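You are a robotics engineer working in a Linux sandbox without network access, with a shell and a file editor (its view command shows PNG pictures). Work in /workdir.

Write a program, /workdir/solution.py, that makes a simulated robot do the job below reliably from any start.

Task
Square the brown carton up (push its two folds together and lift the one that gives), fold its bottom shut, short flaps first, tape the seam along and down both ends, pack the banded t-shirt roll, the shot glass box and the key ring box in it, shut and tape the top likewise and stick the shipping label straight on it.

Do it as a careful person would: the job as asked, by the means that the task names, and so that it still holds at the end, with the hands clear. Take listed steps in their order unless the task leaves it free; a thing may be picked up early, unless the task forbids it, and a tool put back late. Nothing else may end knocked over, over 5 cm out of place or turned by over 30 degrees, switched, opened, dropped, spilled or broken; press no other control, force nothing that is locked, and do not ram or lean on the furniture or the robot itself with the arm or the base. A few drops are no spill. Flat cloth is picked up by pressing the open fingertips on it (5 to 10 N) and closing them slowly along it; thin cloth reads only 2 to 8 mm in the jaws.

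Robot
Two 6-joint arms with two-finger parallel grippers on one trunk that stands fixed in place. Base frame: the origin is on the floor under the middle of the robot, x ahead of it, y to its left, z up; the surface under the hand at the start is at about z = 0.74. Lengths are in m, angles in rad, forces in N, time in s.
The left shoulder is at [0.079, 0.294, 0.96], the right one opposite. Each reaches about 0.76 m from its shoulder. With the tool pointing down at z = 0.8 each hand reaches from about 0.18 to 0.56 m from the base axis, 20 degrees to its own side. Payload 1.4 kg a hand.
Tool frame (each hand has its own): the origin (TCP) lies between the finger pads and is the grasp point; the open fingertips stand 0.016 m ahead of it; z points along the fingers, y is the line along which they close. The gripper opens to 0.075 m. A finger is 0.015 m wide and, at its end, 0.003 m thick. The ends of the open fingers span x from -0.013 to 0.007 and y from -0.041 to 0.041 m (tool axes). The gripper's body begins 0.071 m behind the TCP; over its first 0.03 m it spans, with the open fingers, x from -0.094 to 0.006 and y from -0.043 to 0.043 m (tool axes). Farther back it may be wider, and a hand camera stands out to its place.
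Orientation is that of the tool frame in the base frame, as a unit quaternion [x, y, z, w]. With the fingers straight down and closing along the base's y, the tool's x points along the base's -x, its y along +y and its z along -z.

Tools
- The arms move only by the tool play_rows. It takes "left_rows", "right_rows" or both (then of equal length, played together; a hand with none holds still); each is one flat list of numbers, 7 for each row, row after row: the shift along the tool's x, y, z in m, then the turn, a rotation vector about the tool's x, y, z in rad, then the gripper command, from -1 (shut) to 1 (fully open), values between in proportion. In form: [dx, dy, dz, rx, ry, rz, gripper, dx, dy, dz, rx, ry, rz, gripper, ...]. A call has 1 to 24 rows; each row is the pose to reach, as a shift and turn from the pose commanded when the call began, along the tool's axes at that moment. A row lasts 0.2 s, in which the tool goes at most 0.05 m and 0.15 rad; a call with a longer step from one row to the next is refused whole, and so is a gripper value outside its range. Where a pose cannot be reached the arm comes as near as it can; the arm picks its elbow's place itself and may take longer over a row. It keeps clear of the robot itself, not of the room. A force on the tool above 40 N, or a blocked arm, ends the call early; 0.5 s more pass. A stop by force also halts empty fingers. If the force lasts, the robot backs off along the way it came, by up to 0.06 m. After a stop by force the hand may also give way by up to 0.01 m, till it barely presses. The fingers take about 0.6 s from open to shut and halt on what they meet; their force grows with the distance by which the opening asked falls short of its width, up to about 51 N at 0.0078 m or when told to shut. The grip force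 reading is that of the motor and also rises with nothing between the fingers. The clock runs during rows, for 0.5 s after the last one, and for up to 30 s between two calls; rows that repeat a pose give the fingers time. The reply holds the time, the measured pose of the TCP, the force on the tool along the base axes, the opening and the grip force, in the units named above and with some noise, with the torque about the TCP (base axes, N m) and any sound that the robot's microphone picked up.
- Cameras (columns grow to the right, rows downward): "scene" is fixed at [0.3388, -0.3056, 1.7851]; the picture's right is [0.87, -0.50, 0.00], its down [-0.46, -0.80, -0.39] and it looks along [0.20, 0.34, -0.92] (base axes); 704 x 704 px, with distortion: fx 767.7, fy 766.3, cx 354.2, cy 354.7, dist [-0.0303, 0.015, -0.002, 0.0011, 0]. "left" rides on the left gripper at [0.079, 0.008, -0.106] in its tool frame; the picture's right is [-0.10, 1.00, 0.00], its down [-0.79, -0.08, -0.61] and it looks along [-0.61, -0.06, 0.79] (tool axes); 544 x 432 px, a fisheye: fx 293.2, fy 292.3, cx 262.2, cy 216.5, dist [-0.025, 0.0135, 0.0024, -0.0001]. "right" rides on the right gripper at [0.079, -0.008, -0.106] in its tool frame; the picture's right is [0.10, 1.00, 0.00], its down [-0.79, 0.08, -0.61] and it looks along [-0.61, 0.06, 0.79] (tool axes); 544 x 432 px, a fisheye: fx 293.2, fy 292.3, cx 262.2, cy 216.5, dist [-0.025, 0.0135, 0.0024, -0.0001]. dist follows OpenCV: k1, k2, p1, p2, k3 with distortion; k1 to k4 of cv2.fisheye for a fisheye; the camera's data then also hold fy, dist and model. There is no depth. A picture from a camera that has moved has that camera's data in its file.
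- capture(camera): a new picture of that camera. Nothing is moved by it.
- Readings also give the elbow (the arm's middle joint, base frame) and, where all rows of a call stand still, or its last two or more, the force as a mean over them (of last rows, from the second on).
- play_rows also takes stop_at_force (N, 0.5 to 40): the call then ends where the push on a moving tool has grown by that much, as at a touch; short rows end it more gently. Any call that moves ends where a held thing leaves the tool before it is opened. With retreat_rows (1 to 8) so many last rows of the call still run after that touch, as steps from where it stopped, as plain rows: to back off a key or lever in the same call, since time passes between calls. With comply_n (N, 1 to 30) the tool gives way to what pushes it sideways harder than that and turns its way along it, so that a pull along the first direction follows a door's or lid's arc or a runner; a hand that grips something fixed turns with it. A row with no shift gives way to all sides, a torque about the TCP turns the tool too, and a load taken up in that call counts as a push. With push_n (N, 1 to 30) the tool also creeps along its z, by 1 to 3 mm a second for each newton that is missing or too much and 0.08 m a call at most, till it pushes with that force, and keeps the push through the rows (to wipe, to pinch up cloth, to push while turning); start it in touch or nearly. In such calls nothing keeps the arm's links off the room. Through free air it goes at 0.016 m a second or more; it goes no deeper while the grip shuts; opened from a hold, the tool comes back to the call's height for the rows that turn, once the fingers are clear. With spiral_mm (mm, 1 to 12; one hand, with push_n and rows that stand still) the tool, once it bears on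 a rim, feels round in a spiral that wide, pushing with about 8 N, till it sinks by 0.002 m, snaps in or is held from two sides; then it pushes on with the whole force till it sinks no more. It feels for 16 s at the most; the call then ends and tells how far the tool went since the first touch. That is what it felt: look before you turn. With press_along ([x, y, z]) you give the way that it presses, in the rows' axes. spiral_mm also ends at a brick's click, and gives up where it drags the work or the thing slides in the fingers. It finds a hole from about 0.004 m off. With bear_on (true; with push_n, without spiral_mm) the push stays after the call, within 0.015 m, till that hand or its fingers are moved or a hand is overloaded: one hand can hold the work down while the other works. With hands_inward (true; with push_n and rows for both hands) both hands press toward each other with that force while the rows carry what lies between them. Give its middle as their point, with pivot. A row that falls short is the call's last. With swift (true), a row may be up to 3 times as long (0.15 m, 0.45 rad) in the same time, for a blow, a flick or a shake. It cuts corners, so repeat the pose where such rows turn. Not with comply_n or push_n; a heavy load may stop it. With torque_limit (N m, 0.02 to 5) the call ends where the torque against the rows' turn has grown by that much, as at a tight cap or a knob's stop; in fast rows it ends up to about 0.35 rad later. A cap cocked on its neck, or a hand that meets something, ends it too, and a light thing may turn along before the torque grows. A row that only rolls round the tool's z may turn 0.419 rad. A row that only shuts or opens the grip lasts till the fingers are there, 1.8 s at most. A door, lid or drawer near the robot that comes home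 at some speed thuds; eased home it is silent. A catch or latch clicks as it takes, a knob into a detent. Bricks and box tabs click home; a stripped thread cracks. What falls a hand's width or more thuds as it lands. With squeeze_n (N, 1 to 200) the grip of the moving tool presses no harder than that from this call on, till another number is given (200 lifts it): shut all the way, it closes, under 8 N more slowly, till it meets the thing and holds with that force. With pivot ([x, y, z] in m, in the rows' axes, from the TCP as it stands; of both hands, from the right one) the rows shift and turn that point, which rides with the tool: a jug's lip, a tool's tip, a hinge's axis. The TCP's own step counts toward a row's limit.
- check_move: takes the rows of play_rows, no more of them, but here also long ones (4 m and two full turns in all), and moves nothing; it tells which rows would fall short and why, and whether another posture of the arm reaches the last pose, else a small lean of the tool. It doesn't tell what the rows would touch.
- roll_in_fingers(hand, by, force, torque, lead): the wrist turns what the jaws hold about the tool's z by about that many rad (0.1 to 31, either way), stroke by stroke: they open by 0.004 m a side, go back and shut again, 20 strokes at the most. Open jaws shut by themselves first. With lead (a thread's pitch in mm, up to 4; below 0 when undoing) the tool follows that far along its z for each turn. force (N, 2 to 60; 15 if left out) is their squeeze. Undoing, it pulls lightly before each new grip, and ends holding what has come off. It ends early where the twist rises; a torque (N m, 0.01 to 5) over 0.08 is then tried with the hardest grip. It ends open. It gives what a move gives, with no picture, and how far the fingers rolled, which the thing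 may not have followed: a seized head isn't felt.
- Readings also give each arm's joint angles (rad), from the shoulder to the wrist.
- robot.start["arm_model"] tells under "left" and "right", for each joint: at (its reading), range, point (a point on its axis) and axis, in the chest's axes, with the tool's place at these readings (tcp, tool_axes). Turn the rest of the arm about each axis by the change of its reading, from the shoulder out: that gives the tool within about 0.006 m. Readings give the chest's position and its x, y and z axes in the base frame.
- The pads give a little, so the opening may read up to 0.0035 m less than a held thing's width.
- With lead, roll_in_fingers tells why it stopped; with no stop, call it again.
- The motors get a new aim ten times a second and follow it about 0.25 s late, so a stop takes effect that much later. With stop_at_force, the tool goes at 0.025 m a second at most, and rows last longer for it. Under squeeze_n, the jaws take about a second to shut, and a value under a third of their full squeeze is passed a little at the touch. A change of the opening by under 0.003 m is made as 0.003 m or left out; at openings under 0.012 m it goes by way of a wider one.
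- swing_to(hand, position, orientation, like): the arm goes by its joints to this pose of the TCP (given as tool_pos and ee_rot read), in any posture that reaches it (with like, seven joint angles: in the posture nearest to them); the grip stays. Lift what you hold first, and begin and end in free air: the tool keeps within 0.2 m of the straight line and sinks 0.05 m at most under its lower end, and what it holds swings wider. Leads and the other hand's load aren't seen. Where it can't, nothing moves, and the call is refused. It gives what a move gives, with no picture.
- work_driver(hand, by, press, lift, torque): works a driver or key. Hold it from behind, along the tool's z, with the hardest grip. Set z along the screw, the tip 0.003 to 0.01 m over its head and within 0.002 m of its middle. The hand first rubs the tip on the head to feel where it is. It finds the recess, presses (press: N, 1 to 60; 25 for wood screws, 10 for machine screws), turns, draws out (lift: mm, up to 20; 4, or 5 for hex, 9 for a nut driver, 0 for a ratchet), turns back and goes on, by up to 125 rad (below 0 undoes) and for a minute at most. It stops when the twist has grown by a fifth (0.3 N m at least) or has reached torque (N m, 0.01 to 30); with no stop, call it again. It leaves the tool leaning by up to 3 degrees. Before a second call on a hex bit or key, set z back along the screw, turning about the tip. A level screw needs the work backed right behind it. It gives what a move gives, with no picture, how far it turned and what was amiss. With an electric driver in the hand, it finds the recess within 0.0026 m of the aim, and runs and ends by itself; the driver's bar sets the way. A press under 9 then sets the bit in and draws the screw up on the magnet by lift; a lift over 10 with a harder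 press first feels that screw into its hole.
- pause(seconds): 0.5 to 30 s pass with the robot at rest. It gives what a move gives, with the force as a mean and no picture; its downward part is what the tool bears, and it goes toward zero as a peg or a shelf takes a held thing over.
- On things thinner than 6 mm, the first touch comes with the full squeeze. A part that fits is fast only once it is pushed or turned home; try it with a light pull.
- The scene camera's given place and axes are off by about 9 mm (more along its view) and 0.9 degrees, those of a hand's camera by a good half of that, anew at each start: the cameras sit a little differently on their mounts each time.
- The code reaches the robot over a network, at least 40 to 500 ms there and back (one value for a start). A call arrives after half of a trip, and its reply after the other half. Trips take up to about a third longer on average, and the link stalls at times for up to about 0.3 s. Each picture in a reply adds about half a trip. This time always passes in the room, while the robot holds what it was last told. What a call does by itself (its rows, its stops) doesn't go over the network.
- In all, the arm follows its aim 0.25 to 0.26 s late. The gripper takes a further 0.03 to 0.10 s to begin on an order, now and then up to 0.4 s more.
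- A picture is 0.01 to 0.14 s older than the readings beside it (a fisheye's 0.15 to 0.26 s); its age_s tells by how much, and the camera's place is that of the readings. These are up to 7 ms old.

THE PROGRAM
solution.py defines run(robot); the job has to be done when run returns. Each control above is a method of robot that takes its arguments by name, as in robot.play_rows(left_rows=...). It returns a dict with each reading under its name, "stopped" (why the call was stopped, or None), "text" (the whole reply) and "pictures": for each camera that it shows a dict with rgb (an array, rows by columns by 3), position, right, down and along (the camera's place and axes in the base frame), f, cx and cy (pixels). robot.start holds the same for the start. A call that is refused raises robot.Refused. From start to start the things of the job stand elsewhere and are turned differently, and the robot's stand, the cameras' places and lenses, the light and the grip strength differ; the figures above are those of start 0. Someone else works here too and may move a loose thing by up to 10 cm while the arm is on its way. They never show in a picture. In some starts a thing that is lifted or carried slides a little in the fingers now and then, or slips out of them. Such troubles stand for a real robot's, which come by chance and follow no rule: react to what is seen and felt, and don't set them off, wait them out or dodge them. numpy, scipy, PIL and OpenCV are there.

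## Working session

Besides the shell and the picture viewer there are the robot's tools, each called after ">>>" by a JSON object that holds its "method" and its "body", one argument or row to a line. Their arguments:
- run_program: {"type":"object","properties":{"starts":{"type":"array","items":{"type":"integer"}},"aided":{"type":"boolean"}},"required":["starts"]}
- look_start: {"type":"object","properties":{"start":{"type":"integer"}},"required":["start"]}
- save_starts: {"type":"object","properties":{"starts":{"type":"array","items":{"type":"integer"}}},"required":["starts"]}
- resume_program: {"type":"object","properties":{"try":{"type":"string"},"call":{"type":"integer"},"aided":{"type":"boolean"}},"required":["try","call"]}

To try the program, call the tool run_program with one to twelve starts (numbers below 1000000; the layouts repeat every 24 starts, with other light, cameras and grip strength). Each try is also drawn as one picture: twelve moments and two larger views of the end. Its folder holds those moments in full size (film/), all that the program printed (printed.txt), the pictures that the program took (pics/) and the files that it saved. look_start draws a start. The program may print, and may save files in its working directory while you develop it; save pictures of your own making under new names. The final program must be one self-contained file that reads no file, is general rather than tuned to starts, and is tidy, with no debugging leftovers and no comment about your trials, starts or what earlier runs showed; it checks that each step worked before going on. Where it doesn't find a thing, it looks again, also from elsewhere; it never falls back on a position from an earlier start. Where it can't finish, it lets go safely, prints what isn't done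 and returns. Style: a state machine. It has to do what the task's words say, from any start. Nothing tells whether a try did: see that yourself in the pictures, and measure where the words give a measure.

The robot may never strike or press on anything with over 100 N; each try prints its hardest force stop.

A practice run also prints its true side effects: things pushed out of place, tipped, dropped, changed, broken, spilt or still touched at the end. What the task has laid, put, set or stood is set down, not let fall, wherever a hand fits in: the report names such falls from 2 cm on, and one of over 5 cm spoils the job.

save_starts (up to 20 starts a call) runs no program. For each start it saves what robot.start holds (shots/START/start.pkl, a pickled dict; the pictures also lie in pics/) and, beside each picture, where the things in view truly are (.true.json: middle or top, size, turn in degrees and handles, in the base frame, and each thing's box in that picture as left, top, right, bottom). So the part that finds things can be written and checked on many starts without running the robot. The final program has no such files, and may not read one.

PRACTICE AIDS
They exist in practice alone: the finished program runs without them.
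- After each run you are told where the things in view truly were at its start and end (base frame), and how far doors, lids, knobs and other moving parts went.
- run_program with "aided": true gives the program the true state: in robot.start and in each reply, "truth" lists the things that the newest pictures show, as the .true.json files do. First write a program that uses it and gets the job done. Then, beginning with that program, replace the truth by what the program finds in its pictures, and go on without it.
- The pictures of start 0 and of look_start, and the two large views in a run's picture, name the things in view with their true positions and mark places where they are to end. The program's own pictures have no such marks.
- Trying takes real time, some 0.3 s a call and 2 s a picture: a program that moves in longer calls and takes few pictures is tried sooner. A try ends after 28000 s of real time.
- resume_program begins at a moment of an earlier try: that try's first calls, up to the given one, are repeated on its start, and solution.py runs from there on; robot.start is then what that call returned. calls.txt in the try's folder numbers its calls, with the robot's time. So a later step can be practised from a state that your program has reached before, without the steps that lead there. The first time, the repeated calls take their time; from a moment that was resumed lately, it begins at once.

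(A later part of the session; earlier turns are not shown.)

```bash
cd /workdir; cat src/7_*; cat dev/harness.py; cat dev/build dev/lib.py dev/pic dev/ed.py
```

```text
# ------------------------------------------------------------------------------------------------ looking and handling

Held = namedtuple("Held", "name grip home")


def aside_pose(arm, azimuth):
    """A hand drawn in near its shoulder, swung outward by the azimuth."""
    axes = rot(UP, arm.side * azimuth)
    return pose(arm.base + axes @ [0.24, 0, 0.04], axes @ axes_zx([0.3, 0, -1], -X))


def carried(name, grip):
    """The load of a thing that is held by the given grip."""
    back = inv(grip)
    if name == GUN:
        balls = np.column_stack([apply(back, GUN_BALLS[:, :3]), GUN_BALLS[:, 3]])
        return Load(balls, GUN_WEIGHT, apply(back, GUN_MIDDLE), apply(back, ROLLER))
    length, width, height = GOODS[name].size
    centres = apply(back, grid([(width - length) / 2, 0, (length - width) / 2], [0], [height / 2]))
    return Load(np.column_stack([centres, [0.03] * 3]), 1.0, centres[1])


def jaws_for(name):
    return 0.06 if name == GUN else GOODS[name].size[1] + 0.02


class Bench:
    """What is known of the things on the table, and the ways to find them, take them and put them down."""

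    def __init__(self, robot):
        self.rig = Rig(robot)
        self.eyes = Eyes(self.rig)
        self.arms = self.left, self.right = self.rig.arms
        self.carton, self.places, self.clutter = None, {}, np.zeros(MAP_SHAPE)

    def room(self, *skip):
        skip += tuple(arm.held.name for arm in self.arms if arm.held)
        boxes = [b for name, T in self.places.items() if name not in skip for b in thing_boxes(name, T)]
        return Room(boxes + (self.carton.boxes() if self.carton and CARTON not in skip else []), self.clutter)

    def travel(self, arm, goal, width=None, margin=0.02):
        arm.travel(goal, self.room(), width, margin)

    def rest(self, arm, azimuth=0):
        if not near(arm.goal, aside_pose(arm, azimuth), 0.02, 8):
            self.travel(arm, aside_pose(arm, azimuth), margin=0.015)

    def clear_view(self, points, arms, allowed=0.03):
        """Swings those of the arms aside that hide the points from the scene camera."""
        for arm in arms:
            if self.eyes.hidden(points, arm) > allowed:
                self.rest(arm, min((0, 20, 40, 60, -15), key=lambda azimuth: 0.0002 * abs(azimuth)
                                   + max(self.eyes.hidden(points, arm, aside_pose(arm, azimuth)), allowed)))

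    def peer(self, arm, target):
        """A picture of a place from a hand's camera."""
        def eye(turn, pitch, distance):
            way = heading(arm.bearing(target) + turn)
            along = way * cos(pitch) - UP * sin(pitch)
            return [tip(target - distance * along, axes_zx(along, -way - UP) @ rot(Y, 18), CAMERA_IN_TOOL)]

        options = itertools.product((0, -25, 25), (40, 55, 70, 85, 100), (0.25, 0.3, 0.35))
        best = choose(arm, eye, options, replace(self.room(), other_arm=arm.other.shape()), hand_balls(WIDE_OPEN),
                      lambda turn, pitch, distance: 0.002 * (abs(turn) + abs(pitch - 80)))
        self.travel(arm, eye(*best)[0], WIDE_OPEN)
        return self.eyes.hand(arm)

    def views(self, points, arms):
        """Views of some points: from above, then with the arms swung right out, then from the hands' cameras."""
        if self.eyes.last.outside(points).mean() < 0.5:
            self.clear_view(points, arms)
            yield self.eyes.scene()
            for arm in arms:
                self.rest(arm, 60)
            yield self.eyes.scene()
        middle = points.mean(0)
        for arm in sorted(arms, key=lambda arm: -arm.side * middle[1]):
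            for shift in ((0, 0), (0.12, 0), (-0.08, 0), (0, 0.13), (0, -0.13)):
                with suppress(Trouble):
                    yield self.peer(arm, middle + [*shift, 0])
            self.rest(arm, 20)

    def search(self, what, finder, points, arms=None):
        for view in self.views(points, self.arms if arms is None else arms):
            found = finder(view)
            if found is not None:
                return found
        raise Trouble(f"the {what} is not to be seen")

    def find(self, name, arms=None):
        """Finds a loose thing afresh, near where it was last seen."""
        was = self.places[name]
        points = np.vstack([box_points(b, 3) for b in thing_boxes(name, was)])
        self.places[name] = self.search(name, lambda view: find_thing(view, name, was), points, arms)
        return self.places[name]

    def find_carton(self, arms=None):
        guess = self.carton
        points = np.vstack([box_points(b, 3) for b in guess.boxes()])
        self.carton = self.search(CARTON, lambda view: find_carton(view, guess), points, arms)
        return self.carton

    def approach(self, name, arm, pose_for, width, arms=None):
        """Brings a hand to the pose that `pose_for` gives for a thing's place, and makes sure that the thing is still there."""
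        for _ in range(3):
            place = self.places[name]
            self.travel(arm, pose_for(place), width, 0.015)
            if still_there(self.eyes.hand(arm), name, place) or still_there(self.eyes.scene(), name, place):
                return place
            if near(self.find(name, arms), place, 0.005, 4):
                self.travel(arm, pose_for(place), width, 0.015)
                return place
        raise Trouble(f"the {name} does not stay in its place")

    def pick_up(self, name, arm, grip_for, arms=None):
        """Takes a thing from the table by the grip that `grip_for` gives for its place, and returns that grip."""
        width, squeeze = (HANDLE_WIDTH, 200) if name == GUN else (GOODS[name].size[1], GOODS[name].squeeze)
        place = self.approach(name, arm, lambda T: backed(T @ grip_for(T), 0.065), jaws_for(name), arms)
        grip = grip_for(place)
        arm.move(place @ grip, step=0.02)
        if abs(arm.grip(0, squeeze) - width) > 0.006:
            raise Trouble(f"the {name} is not in the jaws")
        arm.held, arm.load = Held(name, grip, place), carried(name, grip)
        arm.move(raised(place @ grip, 0.06), step=0.02)
        if arm.opening < width - 0.008:
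            raise Trouble(f"the {name} has slipped out")
        return grip

    def set_down(self, arm, place):
        name, T = arm.held.name, place @ arm.held.grip
        self.travel(arm, raised(T, 0.05))
        arm.move(raised(T, 0.003), step=0.015)
        arm.load = Load()
        arm.move(raised(T, -0.002), hold=1)
        arm.grip(jaws_for(name))
        arm.held, self.places[name] = None, place
        arm.move(backed(T, 0.065))

    def draw_clear(self, arm):
        """After a setback: lets go of a flap, and draws the hand off whatever it touches."""
        if arm.held and arm.opening < 0.01:
            name, grip, home = arm.held
            self.places[name], arm.held = level(*(arm.at @ inv(grip))[:2, 3], home[2, 3], yaw_of(home)), None
        arm.move(arm.at, ORIGIN)
        if arm.held:
            ways = [moved(arm.at, [0, arm.side * aside, 0.03]) for aside in (0.02, 0)]
        else:
            arm.load = Load()
            arm.grip(max(arm.opening, 0.02))
            ways = [raised(backed(arm.at, back), up) for back, up in ((0.045, 0.015), (0.02, 0.035), (0, 0.04), (0.04, 0))]
        ways = [T for T in ways if arm.reach(T) > 0.03]
        if ways:
            arm.move(ways[0], step=0.015)

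    def let_go(self):
        """Draws both hands clear and sets down what they hold."""
        for arm in self.arms:
            with suppress(Trouble):
                self.draw_clear(arm)
        for arm in self.arms:
            if arm.held:
                with suppress(Trouble):
                    self.rest(arm.other)
                with suppress(Trouble):
                    self.set_down(arm, arm.held.home)

    def free_spot(self, name, spots, liked, arm, grips, room):
        """The place for a thing, of the spots (x, y, yaw), that is clear and near the liked one, and where the hand can
        take it by each kind of grip; `grips` lists for each kind the grips that would do."""
        outline = np.vstack([box_points(b, 4) for b in thing_boxes(name, pose())])
        places = np.array([level(x, y, liked[2, 3], yaw) for x, y, yaw in spots])
        points = outline @ np.swapaxes(places[:, :3, :3], 1, 2) + places[:, None, :3, 3]
        clear = np.minimum(room.distances(points).min((1, 2)), points[..., 0].min(1) - TABLE_EDGE + 0.015)
        cost = 12 * np.maximum(0.025 - clear, 0) + 0.06 * self.eyes.last.outside(points).any(1)
        cost += np.linalg.norm(spots[:, :2] - liked[:2, 3], axis=1) + 0.0005 * np.abs(wrapped(spots[:, 2] - yaw_of(liked)))
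        best = np.argsort(cost)[:1500]
        best = best[clear[best] > 0.003]
        if not len(best):
            raise Trouble(f"there is no room for the {name}")
        tool = hand_balls(jaws_for(name))
        eases = np.min([np.max([ease(arm, places[best, None] @ [grip, raised(grip, 0.06), backed(grip, 0.065)], room, tool)
                                for grip in kind], 0) for kind in grips], 0)
        k = np.argmin(cost[best] + 3 * np.maximum(0.2 - eases, 0))
        note("spot", name, spots[best[k]], round(clear[best[k]], 3), round(eases[k], 2))
        return places[best[k]]




# =============================== DEV HARNESS ===============================
import json, time, pickle, base64, os, sys, traceback
np.set_printoptions(precision=3, suppress=True, linewidth=220)
RESUME, DRY, STOP_AT, USE_TRUTH, CHECKS = None, False, None, {"carton", "gun", "label"}, True
_log = None
def note(*a):
    global _log
    if DRY: return print("   ", *a)
    _log = _log or open("log.txt", "a")
    print(*[round(x, 4) if isinstance(x, float) else x for x in a], file=_log, flush=True)
class Counted:
    def __init__(self, robot, n=0):
        self._r = robot; self.n = n; self.start = robot.start; self.Refused = robot.Refused; self.truth = {}; self.truth_list = []
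    def __getattr__(self, k):
        f = getattr(self._r, k)
        def call(**kw):
            self.n += 1
            out = f(**kw)
            if k == "capture":
                self.truth_list = out.get("truth") or []
                self.truth = {t["name"].replace("brown carton ", ""): t for t in self.truth_list}
            elif not DRY:
                for l in out["text"].split("\n"):
                    if l and not l.startswith(("time", "left_", "right_", "chest", "left joints", "right joints", "stops so far")): note("   >> #%d" % self.n, l[:130])
                with open("moves.txt", "a") as m:
                    for h in ("left", "right"):
                        if h + "_rows" in kw:
                            A = getattr(JOB, h); T = A.true_pose(pose(out[h + "_tool_pos"], Rotation.from_quat(out[h + "_ee_rot"]).as_matrix()))
                            print("#%d" % self.n, JOB.state, where().split(":")[0], h[0], len(kw[h + "_rows"]) // 7, "at", (1000 * T[:3, 3]).round().astype(int), "F", np.round(out[h + "_force"]).astype(int), "q", np.round(out[h + "_joint angles"], 2), "gap", out[h + "_finger_gap"], file=m)
            return out
        return call
TRUE_NAME = {"t-shirt roll": "banded t-shirt roll", "shot glass box": "shot glass box", "key ring box": "key ring box", GUN: "red tape gun", LABEL: "shipping label"}
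WALLS = ("left", "back", "right", "front")
def true_carton(T, guess=None):
    w = [T[n]["now"] for n in ("left wall", "right wall") if n in T] + [180 - T[n]["now"] for n in ("back wall",) if n in T]
    if not w and guess is None: return None
    def fit(shear):
        c = Carton(np.eye(4), shear); a, b = [], []
        for k, n in enumerate(WALLS):
            p = c.hinge(k)[:3, 3]
            for name, q, key in ((n + " top flap", p, "pivot"), (n + " bottom flap", p * [1, 1, -1], "pivot"), ("brown carton" if k == 3 else n + " wall", p * [1, 1, 0], "centre")):
                if name in T: a.append(q); b.append(T[name][key])
        a, b = np.array(a), np.array(b)
        if len(a) < 3 or np.linalg.svd(a - a.mean(0))[1][1] < 0.02: return None
        R = Rotation.align_vectors(b - b.mean(0), a - a.mean(0))[0].as_matrix()
        return pose(b.mean(0) - R @ a.mean(0), R)
    if not w and not guess.standing: return None
    shear = w[0] - 90 if w else 0.0
    K = fit(shear)
    if K is None: return None
    c = Carton(K, shear, *[tuple(T.get("%s %s flap" % (n, e), {}).get("now", np.nan) for n in WALLS) for e in ("top", "bottom")])
    if guess is None: return c.reversed()
    half = lambda c: Carton(c.frame @ pose(axes=rot(UP, 180)), c.shear, c.flaps[2:] + c.flaps[:2], c.under[2:] + c.under[:2])
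    c = min((c, half(c), c.reversed(), half(c.reversed())), key=lambda c: apart(c.frame, guess.frame)[1])
    fill = lambda a, b: tuple(float(y if np.isnan(x) else x) for x, y in zip(a, b))
    return replace(c, flaps=fill(c.flaps, guess.flaps), under=fill(c.under, guess.under))
def tidy_carton(c):
    if c is None: return None
    F = c.frame
    if c.standing: return c.at(level(*F[:3, 3], yaw_of(F)))
    return lying(*F[:2, 3], yaw_of(F), c.shear)
def true_thing(T, name, was=None):
    t = T.get(TRUE_NAME[name])
    if t is None: return None
    if name == GUN: return level(*t["handles"][0][:2], GUN_HEIGHT, t["yaw"])
    if name == LABEL: return level(*t["centre"][:2], LABEL_HEIGHT, t["yaw"] + 90)
    yaw = t["yaw"] if was is None else yaw_of(was) + wrapped(t["yaw"] - yaw_of(was), 180)
    return level(*t["centre"][:2], TABLE, yaw)
def true_gun(T, nominal):
    t = T.get("red tape gun")
    if not t: return None
    h, c = np.array(t["handles"][0]), np.array(t["centre"])
    R = Rotation.align_vectors([unit(c - h)], [unit(nominal[:3, :3] @ [0.0935, 0.0175, 0])])[0].as_matrix()
    return pose(h, R @ nominal[:3, :3])
def show_carton(c):
    return "None" if c is None else "c %s yaw %.1f up %.2f shear %.0f flaps %s" % (c.frame[:3, 3], yaw_of(c.frame), c.frame[2, 2], c.shear, np.round(c.flaps))
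def show_pose(T): return "None" if T is None else "%s yaw %.1f" % (T[:3, 3], yaw_of(T))
def versus(a, b):
    if isinstance(a, Carton): return "%s shear %.0f flaps %s" % (versus(a.frame, b.frame), a.shear - b.shear, np.round(np.subtract(a.flaps, b.flaps)))
    return "%s %.1f" % ((1000 * (a - b)[:3, 3]).round(1), wrapped(yaw_of(a) - yaw_of(b), 180))
def plain(x): return ("carton", x.frame, x.shear, x.flaps, x.under) if isinstance(x, Carton) else x
def record(kind, view, *args):
    if DRY: return
    with open("views.pkl", "ab") as f:
        pickle.dump(dict(kind=kind, n=view.n, camera=view.name, state=JOB.state, done=JOB.steps_done, truth=view.truth_list, blockers=view.blockers,
                         correction=inv(view.given) @ view.pose, args=[plain(a) for a in args], at={a.name: a.at for a in JOB.arms}, read={a.name: a.read for a in JOB.arms},
                         opening={a.name: a.opening for a in JOB.arms}, held={a.name: a.held and tuple(a.held) for a in JOB.arms}, places=JOB.places, carton=plain(JOB.carton)), f)
def _tag(view, name):
    r = JOB.rig.robot; view.truth, view.truth_list, view.n, view.name = r.truth, r.truth_list, r.n, name
    record("view", view); return view
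_scene, _wrist = Eyes.scene, Eyes.hand
Eyes.scene = lambda self: _tag(_scene(self), "scene")
Eyes.hand = lambda self, arm: _tag(_wrist(self, arm), arm.name)
_still = still_there
def still_there(view, name, place):
    record("still_there", view, name, place)
    spot, likeness = LOOKS[name].fit(view, (*place[:2, 3], yaw_of(place)), 0.4)
    note("  #%d %s still_there" % (view.n, view.name), name, round(likeness, 2), None if spot is None else ((spot - [*place[:2, 3], yaw_of(place)]) * [1000, 1000, 1]).round(1))
    return DRY or _still(view, name, place)
_real = {n: globals().get(n) for n in ("find_flat", "find_carton", "find_thing", "gun_grip", "label_error")}
def _both(key, name, view, args, true, show):
    record(name, view, *args)
    found, t0 = None, time.process_time()
    if _real[name] and key not in USE_TRUTH: found = _real[name](view, *args)
    head = ["  #%d %s %s" % (view.n, view.name, name), *[a for a in args if isinstance(a, str)]]
    if key in USE_TRUTH:
        if not DRY: note(*head, "true:", show(true))
        return true
    note(*head, show(found), *(["| off", versus(found, true)] if true is not None and found is not None and not DRY else []), "(%.1fs)" % (time.process_time() - t0))
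    return found
def find_flat(view, *a): return _both("flat", "find_flat", view, a, tidy_carton(true_carton(view.truth)), show_carton)
def find_carton(view, guess, *a): return _both("carton", "find_carton", view, (guess, *a), tidy_carton(true_carton(view.truth, guess)), show_carton)
def find_thing(view, name, was=None, *a): return _both("thing", "find_thing", view, (name, was, *a), true_thing(view.truth, name, was), show_pose)
def gun_grip(view, tool, grip):
    G = true_gun(view.truth, tool @ inv(grip))
    return _both("gun", "gun_grip", view, (tool, grip), None if G is None else inv(G) @ tool, lambda g: "None" if g is None else "roller off %s" % (1000 * (apply(tool @ inv(g), ROLLER) - apply(tool @ inv(grip), ROLLER))))
def label_error(view, goal, tool): return _both("label", "label_error", view, (goal, tool), np.eye(4), show_pose)
def check(tag, S=None):
    if DRY or not CHECKS: return
    view = JOB.eyes.scene(); record("check", view, tag, JOB.carton)
    T = view.truth
    if not T: return note("  check", tag, "#%d" % view.n)
    c = true_carton(T, JOB.carton); extra = ""
    if S is not None and c is not None and JOB.left.held:
        G = true_gun(T, JOB.left.at @ inv(JOB.left.held.grip))
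        if G is not None: extra = "true roller %s" % np.round(1000 * apply(inv(raised(c.frame, HALF_HIGH)) @ G, ROLLER))
    note("  check", tag, "#%d" % view.n, show_carton(c), extra)
def where():
    f, out = sys._getframe(), []
    while f and f.f_code.co_name != JOB.state: out.append(f.f_code.co_name); f = f.f_back
    return "%s:%s" % (f and f.f_lineno, "<".join(n for n in out[2:] if n not in ("go", "move", "play", "_play_dbg", "_ideal", "dry_check"))[-40:])
_play = Rig.play
def _play_dbg(self, paths, pushes=None, **o):
    for h, p in paths.items():
        r = h.reach(np.array(p))
        if r.min() < 0.02: note("!!REACH", JOB.state, where(), h.name, round(r.min(), 2), h.solve(p[int(np.argmin(r))])[0], p[int(np.argmin(r))][:3, 3])
    if DRY: dry_check(self, paths)
    return _play(self, paths, pushes, **o)
Rig.play = _play_dbg
class Stop(Exception): pass
def snapshot(job):
    d = {k: plain(v) for k, v in vars(job).items() if k not in ("rig", "eyes", "setbacks", "arms", "left", "right")}
    d["clutter"] = job.clutter.astype(np.float16)
    arms = [dict({k: v for k, v in vars(a).items() if k not in ("rig", "other")}, load=tuple(a.load), held=a.held and tuple(a.held)) for a in job.arms]
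    v = job.eyes.last
    cam = v and dict(position=v.given[:3, 3], right=v.given[:3, 0], down=v.given[:3, 1], along=v.given[:3, 2], f=v.focal[0], fy=v.focal[1], cx=v.centre[0], cy=v.centre[1], dist=list(v.lens), shape=v.rgb.shape)
    return dict(n=job.rig.robot.n, job=d, arms=arms, last={k: v for k, v in job.rig.last.items() if k not in ("pictures", "truth", "arm_model")}, cam=cam, numbers=job.eyes.calibration.numbers)
def restore(job, d):
    for k, v in d["job"].items(): setattr(job, k, Carton(*v[1:]) if isinstance(v, tuple) and v and isinstance(v[0], str) and v[0] == "carton" else v)
    job.clutter = job.clutter.astype(float); job.rig.robot.n = d["n"]; job.eyes.calibration = Calibration(d["numbers"])
    for a, v in zip(job.arms, d["arms"]): vars(a).update(v, load=Load(*v["load"]), held=v["held"] and Held(*v["held"]))
    if d["cam"]: job.eyes.last = job.eyes.calibration.correct(View(dict(d["cam"], rgb=np.zeros(d["cam"]["shape"]))))
_step = Job.step
def _step_dbg(self):
    n = self.rig.robot.n
    if not DRY: pickle.dump(snapshot(self), open("ck_%04d_%s.pkl" % (n, self.state), "wb"))
    if STOP_AT and (self.state, self.steps_done) == STOP_AT or self.state == STOP_AT: raise Stop()
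    note("== %s #%d t=%.0f" % (self.state, n, self.rig.last["time"]))
    try: _step(self)
    except Trouble as t:
        note("** TROUBLE", self.state, "#%d" % self.rig.robot.n, str(t)[:200], ["%s:%d" % (f.name, f.lineno) for f in traceback.extract_tb(sys.exc_info()[2])][2:5]); self.troubles = getattr(self, "troubles", 0) + 1
        if self.troubles > MAX_TROUBLES: check("trouble"); raise Stop()
        raise
Job.step = _step_dbg
MAX_TROUBLES = 99
def run(robot):
    global JOB
    counted = Counted(robot)
    if RESUME:
        d = pickle.loads(base64.b64decode(RESUME)); counted.start = d["last"]
    JOB = Job(counted)
    if RESUME: restore(JOB, d)
    try: JOB.run()
    except Stop: pass
    except Exception: note(traceback.format_exc()); raise
    note("== END", JOB.state, "#%d t=%.0f" % (counted.n, JOB.rig.last["time"]))

def at_state(name):
    global restore
    r = restore
    def restore(job, d): r(job, d); job.state = name
#!/usr/bin/env python3
# build [run:call] [NAME=value ...]   -> dev solution.py
import sys,glob,base64,py_compile
s="".join(open(f).read() for f in sorted(glob.glob('/workdir/src/*.py')))+open('/workdir/dev/harness.py').read()
for a in sys.argv[1:]:
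    if '=' in a: s+=a+"\n"
    elif a.endswith('.py'): s+=open(a).read()
    else:
        r,*st,n=a.split(':'); f=glob.glob('/workdir/runs/%03d_start%s/ck_%04d_*.pkl'%(int(r),st[0] if st else '*',int(n)))[0]
        s+='RESUME = %r\n'%base64.b64encode(open(f,'rb').read()).decode(); print('resume',f.split('/')[-2],'call',int(n),f.split('/')[-1])
open('/workdir/solution.py','w').write(s); py_compile.compile('/workdir/solution.py',doraise=True)
import glob,json,pickle,os,sys,time
exec(compile("".join(open(f).read() for f in sorted(glob.glob('/workdir/src/*.py'))),'src','exec'))
np.set_printoptions(precision=3, suppress=True, linewidth=220)
def picture(p):
    p=p.replace('.png',''); d=json.load(open(p+'.json')); d['rgb']=cv2.imread(p+'.png')[...,::-1]; return d
def save(n,im,g=1): cv2.imwrite(f'/workdir/tmp/{n}.png',(255*(np.clip(im,0,255)[...,::-1]/255.)**g).astype(np.uint8))
def sheet(n,ims,cols,g=1):
    H=max(i.shape[0] for i in ims);W=max(i.shape[1] for i in ims)
    ims=[cv2.copyMakeBorder(np.ascontiguousarray(i).astype(np.uint8),0,H-i.shape[0]+2,0,W-i.shape[1]+2,0) for i in ims]
    while len(ims)%cols: ims.append(np.zeros_like(ims[0]))
    save(n,np.vstack([np.hstack(ims[k:k+cols]) for k in range(0,len(ims),cols)]),g)
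def label_im(im,t): im=np.ascontiguousarray(im); cv2.putText(im,str(t),(3,12),0,0.42,(0,255,0),1); return im
def records(d):
    out=[]
    with open(d+'/views.pkl','rb') as f:
        while True:
            try: out.append(pickle.load(f))
            except EOFError: break
    files=sorted([f for f in glob.glob(d+'/pics/*.png') if not os.path.basename(f).startswith('000')],key=lambda f:int(os.path.basename(f).split('_')[0]))
    ns=[r['n'] for r in out if r['kind']=='view']; file=dict(zip(ns[::-1],files[::-1]))
    for r in out:
        r['file']=file.get(r['n']); r['dir']=d; r['args']=[Carton(*a[1:]) if isinstance(a,tuple) and a and isinstance(a[0],str) and a[0]=='carton' else a for a in r['args']]
        r['T']={t['name'].replace('brown carton ',''):t for t in r['truth']}
    return out
def view_of(r,correction=None):
    v=View(picture(r['file']),r['blockers']); v.pose=v.given@(r['correction'] if correction is None else correction); return v
def rundirs(*ns): return [d for n in ns for d in sorted(glob.glob('/workdir/runs/%03d_*'%n),key=lambda d:int(d.split('start')[-1].split('_')[0]))]
_h=open('/workdir/dev/harness.py').read(); exec(_h[_h.index('TRUE_NAME ='):_h.index('def plain')])
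def true_camera(v,T,report=False):
    """correction of the scene camera from things with truth"""
    P,U=[],[]
    for n in (*GOODS,LABEL):
        t=true_thing(T,n)
        if t is None: continue
        sp,l=LOOKS[n].find(v,t[:2,3]-0.04,t[:2,3]+0.04)
        if l>0.75:
            z=np.median(LOOKS[n].points[:,2]); P.append([*t[:2,3],z]); U.append(v.project([sp[0],sp[1],z]))
    P,U=np.array(P),np.array(U); keep=v.pose
    def res(c):
        v.pose=v.given@pose(c[:3]*[0.006,0.006,0.012],Rotation.from_rotvec(0.009*c[3:]).as_matrix())
        return np.concatenate([((v.project(P)-U)/0.6).ravel(),c])
    r=res(least_squares(res,np.zeros(6)).x); C=inv(v.given)@v.pose; v.pose=keep
    if report: print('   true cam',len(P),'px rms %.2f'%(0.6*np.sqrt((r[:-6]**2).mean())),r[-6:])
    return C
def on_level(v,px,z):
    p=np.array([0.4,0,z])
    for _ in range(8):
        J=np.column_stack([(v.project(p+1e-4*e)-v.project(p))/1e-4 for e in (X,Y)]); p[:2]+=np.linalg.solve(J,px-v.project(p))
    return p

HANDS=("left","right"); SIDE={"left":1.0,"right":-1.0}
#!/usr/bin/env python3
# pic run cols scale call... -> tmp/a.png ; scene pictures are cropped to the work area
import sys
exec(open('/workdir/dev/lib.py').read())
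run=sys.argv[1]; d=[x for x in glob.glob('/workdir/runs/%03d_*'%int(run.split(':')[0])) if ':' not in run or x.endswith('start'+run.split(':')[1])][0]
R={r['n']:r for r in records(d) if r['kind']=='view'}; ims=[]; sc=float(sys.argv[3])
for n in sys.argv[4:]:
    r=R[int(n)]; v=view_of(r); im=v.rgb
    if r['camera']=='scene':
        c=r['carton']; u=v.project(c[1][:3,3] if c else [0.42,0.03,0.8]).astype(int); h=int(globals().get('H',150))
        im=im[max(u[1]-h,0):u[1]+h,max(u[0]-h,0):u[0]+h]
    else: im=cv2.resize(im[::-1,::-1],None,fx=0.6,fy=0.6,interpolation=cv2.INTER_AREA)
    ims.append(label_im(cv2.resize(im,None,fx=sc,fy=sc,interpolation=cv2.INTER_CUBIC),n))
sheet('a',ims,int(sys.argv[2]),0.8)
import glob
def sub(a,b,n=1):
    fs=[f for f in sorted(glob.glob('/workdir/src/*.py'))+['/workdir/dev/harness.py'] if a in open(f).read()]
    assert len(fs)==1,(len(fs),a[:80]); s=open(fs[0]).read(); assert n is None or s.count(a)==n,(s.count(a),a[:80]); open(fs[0],'w').write(s.replace(a,b))
def between(a,z,b):
    fs=[f for f in sorted(glob.glob('/workdir/src/*.py')) if a in open(f).read()]
    assert len(fs)==1,(len(fs),a[:80]); s=open(fs[0]).read(); assert s.count(a)==1,a; i=s.index(a); j=s.index(z,i) if z else len(s); open(fs[0],'w').write(s[:i]+b+s[j:])
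```

```bash
cd /workdir; sed -n 1,360p src/8_job.py
```

```text
# ---------------------------------------------------------------------------------------------------- poses for steps

# Joint angles at which a hand's camera sees the table from many sides.
CALIBRATION_POSTURES = np.array([(-0.1, -0.8, 2.3, 0.7, 1.4, -1.3), (1.2, 0.6, 1.6, 1.0, 2.2, -1.2), (1.1, 0.6, 1.8, 0.7, 2.7, -0.7),
                                 (0.7, 0.4, 1.3, 1.0, 2.0, 1.0), (0.6, 0.6, 1.5, 0.8, 1.2, 1.4), (0.1, 0.0, 2.7, -0.6, 0.7, 1.1),
                                 (0.0, 0.5, 1.8, 1.2, 0.8, 1.5), (-0.5, 0.8, 1.4, 1.3, 0.8, 0.5)])
LATCH_SPOT, TAPE_SPOT = (0.37, 0.06, 73), (0.43, 0.012, 23)
FLAT_SPOTS = grid(np.arange(0.41, 0.48, 0.02), np.arange(-0.02, 0.121, 0.02), range(55, 91, 5))
CARTON_AREA = [box(level(x, y, TABLE, yaw), [-0.11, -0.08, 0], [0.11, 0.08, 0.25]) for x, y, yaw in (LATCH_SPOT, TAPE_SPOT, (0.36, 0.04, 5))]
OPENING_AREA = [box(level(0.43, 0.03, TABLE, 66), [-0.18, -0.125, 0], [0.18, 0.125, 0.02]), box(level(0.43, 0.03, TABLE, 66), [-0.28, -0.09, 0], [0, 0.02, 0.02])]
SPADE_JAWS, HOLD_JAWS = 0.05, 0.07
TAPE_GRIP = pose([0.045, 0, -0.004], axes_zx(-UP, X))

# The carton's way while it is turned over: the place and yaw of the axis, the turn about it and the left hand's slope.
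ROLL_WAY = np.array([(0.40, -0.03, 0.94, 20, 0, 10), (0.38, -0.03, 0.99, 16, 45, 3), (0.37, -0.01, 1.02, 12, 90, 3),
                     (0.39, 0.02, 0.98, 4, 135, -14), (0.37, 0.04, 0.91, 5, 180, -20), (0.36, 0.04, 0.835, 5, 180, -33)])


def top_grip(height, lean=0, flip=0, tilt=0):
    """The grip on a good from above, across its width, in the good's frame."""
    return pose([0, 0, height], rot(UP, flip) @ rot(X, tilt) @ rot(Y, lean) @ DOWN)


def packing_grip(good, flip):
    return top_grip(good.grip_height, 7, flip) @ pose([0.008, 0, 0])


def carry_grip(lean):
    """The grip on the gun's handle that reaches it wherever it lies, in the gun's frame."""
    return pose([0.03, 0, -0.004], axes_zx([sin(lean), 0, -cos(lean)], -X))


def crease_frame(carton):
    """The frame on the table under the crease that the right wall turns about: x to the far end, y to the left fold."""
    crease = apply(carton.frame, [-HALF_LONG + HALF_WIDE * sin(carton.shear), 0, 0])
    return level(crease[0], crease[1], TABLE, yaw_of(carton.frame) - 90)


def pin_pose(C, x, z, lean=22):
    """The shut left fingers at the near edge of the lowest flap."""
    return C @ tip([x, 0.11, z], axes_zx([sin(lean), 0, -cos(lean)], Y))


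def spade_pose(C, along, angle, radius=None):
    """The right hand's lower finger under the right wall, when that has risen by the angle."""
    radius = radius or max(0.136 - 0.0004 * angle, 0.128)
    place = [along, -radius * cos(angle) - 0.002 * sin(angle), 0.001 + radius * sin(angle)]
    axes = rot(UP, max(-15 - yaw_of(C), 0) * cos(angle / 2) ** 2) @ axes_zx([0, 1.4, -1], -X)
    return C @ tip(place, axes, FINGERTIP - np.sign(axes[2, 1]) * SPADE_JAWS / 2 * Y)


def pinch_pose(flap, along, lean, flip, depth=0.062, askew=0):
    """The pinch on a flap's free edge."""
    return flap @ pose([along, 0, depth], rot(X, askew) @ axes_zy([sin(lean), 0, -cos(lean)], flip * Y))


def on_flap(carton, k, angle, along, radius=0.058, off=0.004):
    """The place just outside a flap that is folded in by the angle."""
    return apply(carton.flap(k, angle), [along, -off, radius])


def flap_push(carton, k, angle, force):
    """A push that folds a flap, kept steep so that it does not shove the carton away."""
    return force * (0.6 * cos(angle) * carton.hinge(k)[:3, 1] - UP)


def hold_pose(S, place, across, pitch):
    """The open right fingers astride the seam, in the frame S of the carton's top."""
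    axes = axes_zx([cos(across) * cos(pitch), sin(across) * cos(pitch), -sin(pitch)], -heading(across))
    return S @ tip(place, axes, FINGERTIP + 0.007 * X)


def gun_pose(S, s, z, slope, y=0.0):
    """The gun with its roller at (s, y, z) in the frame S of the carton's top and its handle raised by the slope toward +x."""
    x_axis, y_axis = -X * cos(slope) - UP * sin(slope), -X * sin(slope) + UP * cos(slope)
    return S @ tip([s, y, z], np.column_stack([x_axis, y_axis, np.cross(x_axis, y_axis)]), ROLLER)


def nip_pose(L, place, pitch, askew, flip, jaws=0.0):
    """The tip of the lower finger at a place in a label's frame, with the jaws one above the other."""
    return L @ tip(place, rot(Y, pitch) @ axes_zy(heading(askew), flip * UP), FINGERTIP - flip * jaws / 2 * Y)


# --------------------------------------------------------------------------------------------------------------- job

class Job(Bench):
    """The state machine. Each state looks at how things stand, does one step, checks it and names the next state."""

    TRIES = 4
    STEPS = ("square the carton up", "fold and tape the bottom", "pack the goods", "fold and tape the top",
             "put the tape gun back", "stick the label on")
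    AFTER_SETBACK = {"prise": "place_flat", "square_up": "place_flat", "stand_up": "place_flat", "fold_short": "close", "latch": "close",
                     "shut_long": "close", "tape": "close"}

    def __init__(self, robot):
        super().__init__(robot)
        self.state, self.steps_done, self.setbacks = "calibrate", 0, Counter()
        self.gun_home = self.gun_stand = None
        self.to_park, self.to_pack = list(GOODS), list(GOODS)

    def run(self):
        while self.state:
            try:
                self.step()
            except Trouble as trouble:
                print(f"{self.state}: {trouble}")
                self.let_go()
                key = (self.state, self.steps_done, len(self.to_park), len(self.to_pack))
                self.setbacks[key] += 1
                if self.setbacks[key] >= self.TRIES:
                    print("Not done: " + "; ".join(self.STEPS[self.steps_done:]))
                    return
                self.state = self.AFTER_SETBACK.get(self.state, self.state)

    def step(self):
        if self.left.held or self.right.held:
            raise Trouble("a hand is not free")
        self.state = getattr(self, self.state)()

    def calibrate(self):
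        """Works out how far the arms and cameras are off, from how the hands' cameras see the things on the table."""
        for arm in self.arms:
            self.rest(arm, 55)
        scene, hand_views = self.eyes.scene(), []
        places = {name: T for name in LOOKS if (T := find_thing(scene, name)) is not None}
        if flat := find_flat(scene):
            places[CARTON] = level(*flat.frame[:3, 3], yaw_of(flat.frame))
        for arm in self.arms:
            for T in Links(arm.side).forward(CALIBRATION_POSTURES)[0]:
                self.travel(arm, T, 0.0, 0.015)
                arm.move(T, hold=1)
                view = self.eyes.hand(arm)
                hand_views.append((arm.side, arm.read, view))
            self.rest(arm, 55)
        marks, after = landmarks(scene, places), self.eyes.scene()
        unmoved = [(middle, look) for middle, look in marks if look.likeness(after, look.points + middle * [1, 1, 0]) > 0.85]
        if len(unmoved) < max(len(marks) - 2, 5):
            raise Trouble("the things have moved meanwhile")
        self.eyes.calibration = calibrated(scene, unmoved, hand_views)
        for arm in self.arms:
            arm.adopt(self.eyes.calibration.links[arm.side])
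        return "survey"

    def survey(self):
        """Finds all things, maps the clutter and picks a place for the tape gun beside the work."""
        for arm in self.arms:
            self.rest(arm, 55)
        table, view = grid(np.linspace(0.22, 0.72, 11), np.linspace(-0.42, 0.52, 19), [TABLE + 0.02]), self.eyes.scene()
        carton, places = find_flat(view) or self.search(CARTON, find_flat, table[np.abs(table[:, 1] - 0.05) < 0.2]), {}
        for name in LOOKS:
            places[name] = find_thing(view, name)
            if places[name] is None:
                side = 1 if name == GUN or (name in GOODS and GOODS[name].hand == "left") else -1
                places[name] = self.search(name, lambda other: find_thing(other, name), table[side * table[:, 1] > 0])
        self.carton, self.places, self.gun_home = carton, places, places[GUN]
        self.clutter = clutter_map([view, *(self.peer(arm, np.array([0.3, 0.36 * arm.side, TABLE])) for arm in self.arms)], self.room().boxes)
        grips = [[TAPE_GRIP], [carry_grip(lean) for lean in (15, 25, 35)]]
        spots = grid(np.arange(0.34, 0.59, 0.015), np.arange(0.15, 0.37, 0.015), np.arange(50, 101, 10))
        self.gun_stand = self.free_spot(GUN, spots, level(0.47, 0.26, GUN_HEIGHT, 70), self.left, grips, Room(CARTON_AREA, self.clutter))
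        return "park"

    def park(self):
        """Moves the next good out of the area that the carton and the gun need."""
        if not self.to_park:
            return "place_flat"
        name = self.to_park[0]
        good = GOODS[name]
        arm, tool, packing = getattr(self, good.hand), hand_balls(jaws_for(name)), [packing_grip(good, flip) for flip in (0, 180)]
        room = Room(self.room(name).boxes + CARTON_AREA + OPENING_AREA + thing_boxes(GUN, self.gun_stand), self.clutter)

        def grip_for(place):
            def poses(*option):
                return [backed(place @ top_grip(good.grip_height, *option), back) for back in (0, 0.065)]

            options = itertools.product(range(-60, 61, 10), (0, 180), (0, -10, 10))
            return top_grip(good.grip_height, *choose(arm, poses, options, self.room(name), tool,
                                                      lambda lean, flip, tilt: 0.004 * abs(lean) + 0.012 * abs(tilt)))

        place = self.find(name)
        packable = max(ease(arm, [place @ grip, raised(place @ grip, 0.07)], room, tool) for grip in packing) > 0.15
        if not packable or room.distances(box_points(thing_boxes(name, place)[0], 4)).min() < 0.025:
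            grip = self.pick_up(name, arm, grip_for)
            spots = grid(np.arange(0.24, 0.62, 0.02), arm.side * np.arange(0.18, 0.6, 0.02), np.arange(-180, 180, 15))
            liked = level(0.27, arm.side * 0.32, TABLE, 0 if grip[0, 0] < 0 else 180)
            self.set_down(arm, self.free_spot(name, spots, liked, arm, [[grip], packing], room))
        self.to_park.pop(0)
        return "park"

    def opening_room(self, flat):
        """How much room the hands and the walls have if the flat carton is opened where it is (1 for a comfortable amount)."""
        room, C = self.room(CARTON), crease_frame(flat)
        pins = [pin_pose(C, -0.139, 0.025, 33), pin_pose(C, -0.12, -0.012)]
        spades = [spade_pose(C, -0.07, 0, 0.172), spade_pose(C, 0, 0, 0.175), spade_pose(C, 0, 140)]
        hand = room.clearances(self.right, self.right.solve(spades[:2])[0], hand_balls(SPADE_JAWS))[:, 1 + len(STAND):].min()
        walls = np.vstack([box_points(flat.boxes()[0], 8), apply(C, grid(np.linspace(-0.125, 0.125, 8), [0.26], [0.05]))])
        return min(self.left.reach(pins).min() / 0.2, self.right.reach(spades).min() / 0.2, hand / 0.02 + 0.5, room.distances(walls).min() / 0.025)

    def slide_flat(self, goal):
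        """One stroke of two pressing fingertips that takes the flat carton toward a goal, by 50 degrees at most."""
        yaw = yaw_of(self.carton.frame)
        turn = wrapped(yaw_of(goal) - yaw)
        stroke = turn / np.ceil(max(abs(turn), 1) / 50)
        start, end = level(*self.carton.frame[:2, 3], TABLE, yaw), level(*goal[:2, 3], TABLE, yaw + stroke)
        room, outline = self.room(CARTON), grid(np.linspace(-0.18, 0.18, 9), np.linspace(-0.125, 0.125, 7), [0.005])

        def way_by(dx, dy, late):
            middle = level(*(start[:2, 3] + end[:2, 3]) / 2 + [dx, dy], TABLE, yaw + late * stroke)
            last = end if stroke == turn else moved(end, [dx, dy, 0])
            return [blend(A, B, t) for A, B in ((start, middle), (middle, last)) for t in (0.34, 0.67, 1)]

        def cost(option):
            points = np.array([apply(T, outline) for T in way_by(*option)])
            clear = np.minimum(room.distances(points).min((1, 2)), points[..., 0].min(1) - 0.165)
            return np.hypot(*option[:2]) + 0.02 * abs(option[2] - 0.5) + 5 * np.maximum(0.012 - clear, 0).sum()

        way = way_by(*min(itertools.product((0, -0.02, 0.02, 0.04), np.arange(-0.06, 0.061, 0.02), (0.5, 0.1, 0.9)), key=cost))

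        def finger_way(arm):
            spot = rot(UP, 90 - yaw - stroke / 2) @ [arm.side * 0.105, 0, 0]

            def poses(lean):
                return [tip(apply(T, spot), axes_zx([sin(lean), -0.25 * arm.side, -cos(lean)], -X)) for T in (start, *way)]

            return poses(*choose(arm, poses, grid(range(-10, 41, 5)), room, hand_balls(0), lambda lean: 0.004 * abs(lean)))

        fingers = {arm: finger_way(arm) for arm in self.arms}
        for arm, poses in fingers.items():
            self.travel(arm, raised(poses[0], 0.045), 0.0)
        self.rig.go({arm: [raised(poses[0], 0.006)] * 2 for arm, poses in fingers.items()}, step=0.008, hold=1,
                    push=dict.fromkeys(self.arms, [ORIGIN, -5 * UP]))
        self.rig.go({arm: [raised(T, arm.at[2, 3] - T[2, 3]) for T in poses[1:]] for arm, poses in fingers.items()}, step=0.012, hold=1,
                    push={arm: 2 * unit(np.diff(np.array(poses)[:, :3, 3], axis=0) + 1e-6) - 5 * UP for arm, poses in fingers.items()})
        self.rig.go({arm: [arm.at, raised(arm.at, 0.045)] for arm in self.arms}, step=0.02, push=dict.fromkeys(self.arms, ORIGIN))
        self.carton = lying(*way[-1][:2, 3], yaw_of(way[-1]), FLAT_SHEAR)

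    def place_flat(self):
        """Slides the flat carton to where it can be opened, with its bottom end toward the robot."""
        for _ in range(8):
            carton = self.find_carton()
            if carton.standing:
                return "fetch_gun"
            if carton.shear < 78:
                return "square_up" if carton.shear > 15 else "stand_up"
            flats = [lying(*spot, FLAT_SHEAR) for spot in FLAT_SPOTS]
            rooms = np.minimum([self.opening_room(flat) for flat in flats], 1.3)
            note("opening room", self.opening_room(carton), rooms.max())
            if self.opening_room(carton) > min(rooms.max() - 0.35, 0.8) and 53 < yaw_of(carton.frame) < 92:
                return "prise"
            self.slide_flat(flats[np.argmax(rooms - [np.dot(apart(flat.frame, carton.frame), (1, 0.003)) for flat in flats])].frame)
        raise Trouble("the flat carton does not follow the fingers")

    def prise(self):
        """Pins the lowest flap by the ledge that juts out, then pushes the right fold toward the left one and lifts it."""
        left, right, C = self.left, self.right, crease_frame(self.carton)
        feel = {left: pin_pose(C, -0.139, 0), right: spade_pose(C, -0.07, 0, 0.172)}
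        for arm, jaws in zip(self.arms, (0.0, SPADE_JAWS)):
            self.travel(arm, raised(feel[arm], 0.025), jaws, 0.015)
        self.rig.go({arm: raised(T, -0.007) for arm, T in feel.items()}, step=0.005, hold=1)
        floor = {arm: arm.at[2, 3] - T[2, 3] for arm, T in feel.items()}
        hover = {left: raised(feel[left], floor[left] + 0.004), right: raised(feel[right], floor[right] + 0.002)}
        self.rig.go(hover, step=0.005)
        for arm, T in hover.items():
            arm.settle(T, 2)
        left.move(moved(left.goal, 0.018 * C[:3, 0]), step=0.003)
        note("slid", left.at[2, 3] - feel[left][2, 3] - floor[left])
        ledge = moved(left.goal, 0.003 * C[:3, 0] - 0.005 * UP)
        left.move([ledge, ledge], [ORIGIN, 3 * C[:3, 0] - 12 * UP], step=0.003, hold=1)
        note("ledge", left.at[2, 3] - feel[left][2, 3] - floor[left], list(floor.values()), apply(inv(C) @ left.at, FINGERTIP))
        if left.at[2, 3] - feel[left][2, 3] - floor[left] > 0.0048:
            raise Trouble("the fingers have missed the ledge")

        def spade(angle):
            return raised(spade_pose(C, -0.07, angle), (floor[right] + 0.001) * cos(angle))

        right.move(spade(0), step=0.004)
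        right.move([spade(a) for a in range(2, 25, 2)])
        note("lag", right.at[:3, 3] - right.goal[:3, 3])
        if right.goal[2, 3] - right.at[2, 3] < 0.007:
            raise Trouble("the fold rises without the walls opening")
        right.move([spade(a) for a in range(26, 47, 2)], hold=2)
        check("up")
        right.move([spade(a) for a in range(40, 4, -5)] + [spade_pose(C, -0.07, 5, 0.19)], step=0.02)
        self.unpin()
        self.carton = lying(*apply(C, [0.005, HALF_LONG - HALF_WIDE * sin(77), 0])[:2], yaw_of(C) + 90, 77.0)
        check("prised")
        return "square_up"

    def unpin(self):
        self.left.move([self.left.at, raised(backed(self.left.at, 0.03), 0.005)], ORIGIN, step=0.01)

    def square_up(self):
        """Pins the lowest flap further in and takes the walls well past square, from where they spring back to it."""
        left, right, C = self.left, self.right, crease_frame(self.carton)
        risen = np.clip(82 - self.carton.shear, 3, 50)
        self.travel(left, pin_pose(C, -0.139, 0.025, 33), 0.0, 0.015)
        self.travel(right, spade_pose(C, 0, risen, 0.185), SPADE_JAWS, 0.015)
        pin = pin_pose(C, -0.111, 0, 33)
        left.move([pin_pose(C, -0.135, 0.013, 33), raised(pin, 0.013), pin, pin], [ORIGIN] * 3 + [-15 * UP], step=0.005, hold=1)
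        note("pin", left.at[2, 3] - pin[2, 3])
        right.move(spade_pose(C, 0, risen), step=0.01)
        right.move([spade_pose(C, 0, a) for a in np.linspace(risen, 140, 30)], hold=4)
        check("over")
        right.move([spade_pose(C, 0, a) for a in range(135, 54, -10)] + [spade_pose(C, 0, 45, 0.16)])
        self.unpin()
        self.carton = lying(*apply(C, [0, HALF_LONG, 0])[:2], yaw_of(C) + 90, 4.0)
        if abs(self.find_carton().shear) > 15:
            raise Trouble("the carton has not stayed square")
        return "stand_up"

    def stand_up(self):
        """Takes the tube by its upper bottom flap and stands it up, bottom upward."""
        right, carton = self.right, self.carton
        goal = carton.at(level(*LATCH_SPOT[:2], TABLE + 0.125, LATCH_SPOT[2]))

        def way(along, lean, flip, askew):
            poses = []
            for t, lift in ((0, 0), (0, 0.06), (0.25, 0.075), (0.5, 0.075), (0.75, 0.06), (1, 0.03), (1, 0)):
                flap = carton.at(raised(blend(carton.frame, goal.frame, t), lift)).flap(3, 0)
                poses.append(pinch_pose(flap, along, lean, flip, 0.054, askew + t * (5 - askew)))
            return [backed(poses[0], 0.055), *poses, backed(poses[-1], 0.05)]

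        options = itertools.product(np.arange(-0.025, 0.051, 0.0125), range(20, 51, 5), (1, -1), (10, 14, 18, 22))
        best = choose(right, way, options, self.room(CARTON), hand_balls(0.02),
                      lambda along, lean, flip, askew: 2 * abs(along) + 0.002 * lean + 0.012 * askew)
        note("stand", best)
        before, grip, *lifted, down, after = way(*best)
        self.rest(self.left)
        self.travel(right, before, 0.06, 0.015)
        right.move(grip, step=0.015)
        if right.grip(0) < 0.0012:
            raise Trouble("the flap is not in the jaws")
        right.move(lifted, step=0.025, turn=5)
        right.move(down, step=0.01, hold=1)
        right.grip(0.04)
        right.move(after)
        self.carton = goal
        if not self.find_carton().standing:
            raise Trouble("the carton does not stand")
        self.steps_done = 1
        return "fetch_gun"

    def move_gun(self, goal):
        def grip_for(place):
            def poses(lean):
                return [T for P in (place @ carry_grip(lean), goal @ carry_grip(lean)) for T in (P, backed(P, 0.065), raised(P, 0.06))]

            return carry_grip(*choose(self.left, poses, grid(range(0, 61, 5)), self.room(GUN), hand_balls(0.03), lambda lean: 0.002 * lean))

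        self.find(GUN)
        self.pick_up(GUN, self.left, grip_for)
        self.set_down(self.left, goal)

    def fetch_gun(self):
        """Lays the tape gun where the left hand can take it the way that taping needs."""
        self.move_gun(self.gun_stand)
        return "close"

    def close(self):
        """Looks how far the flaps at the upper end are folded."""
        short = min(self.find_carton().flaps[k] for k in SHORT_FLAPS)
```

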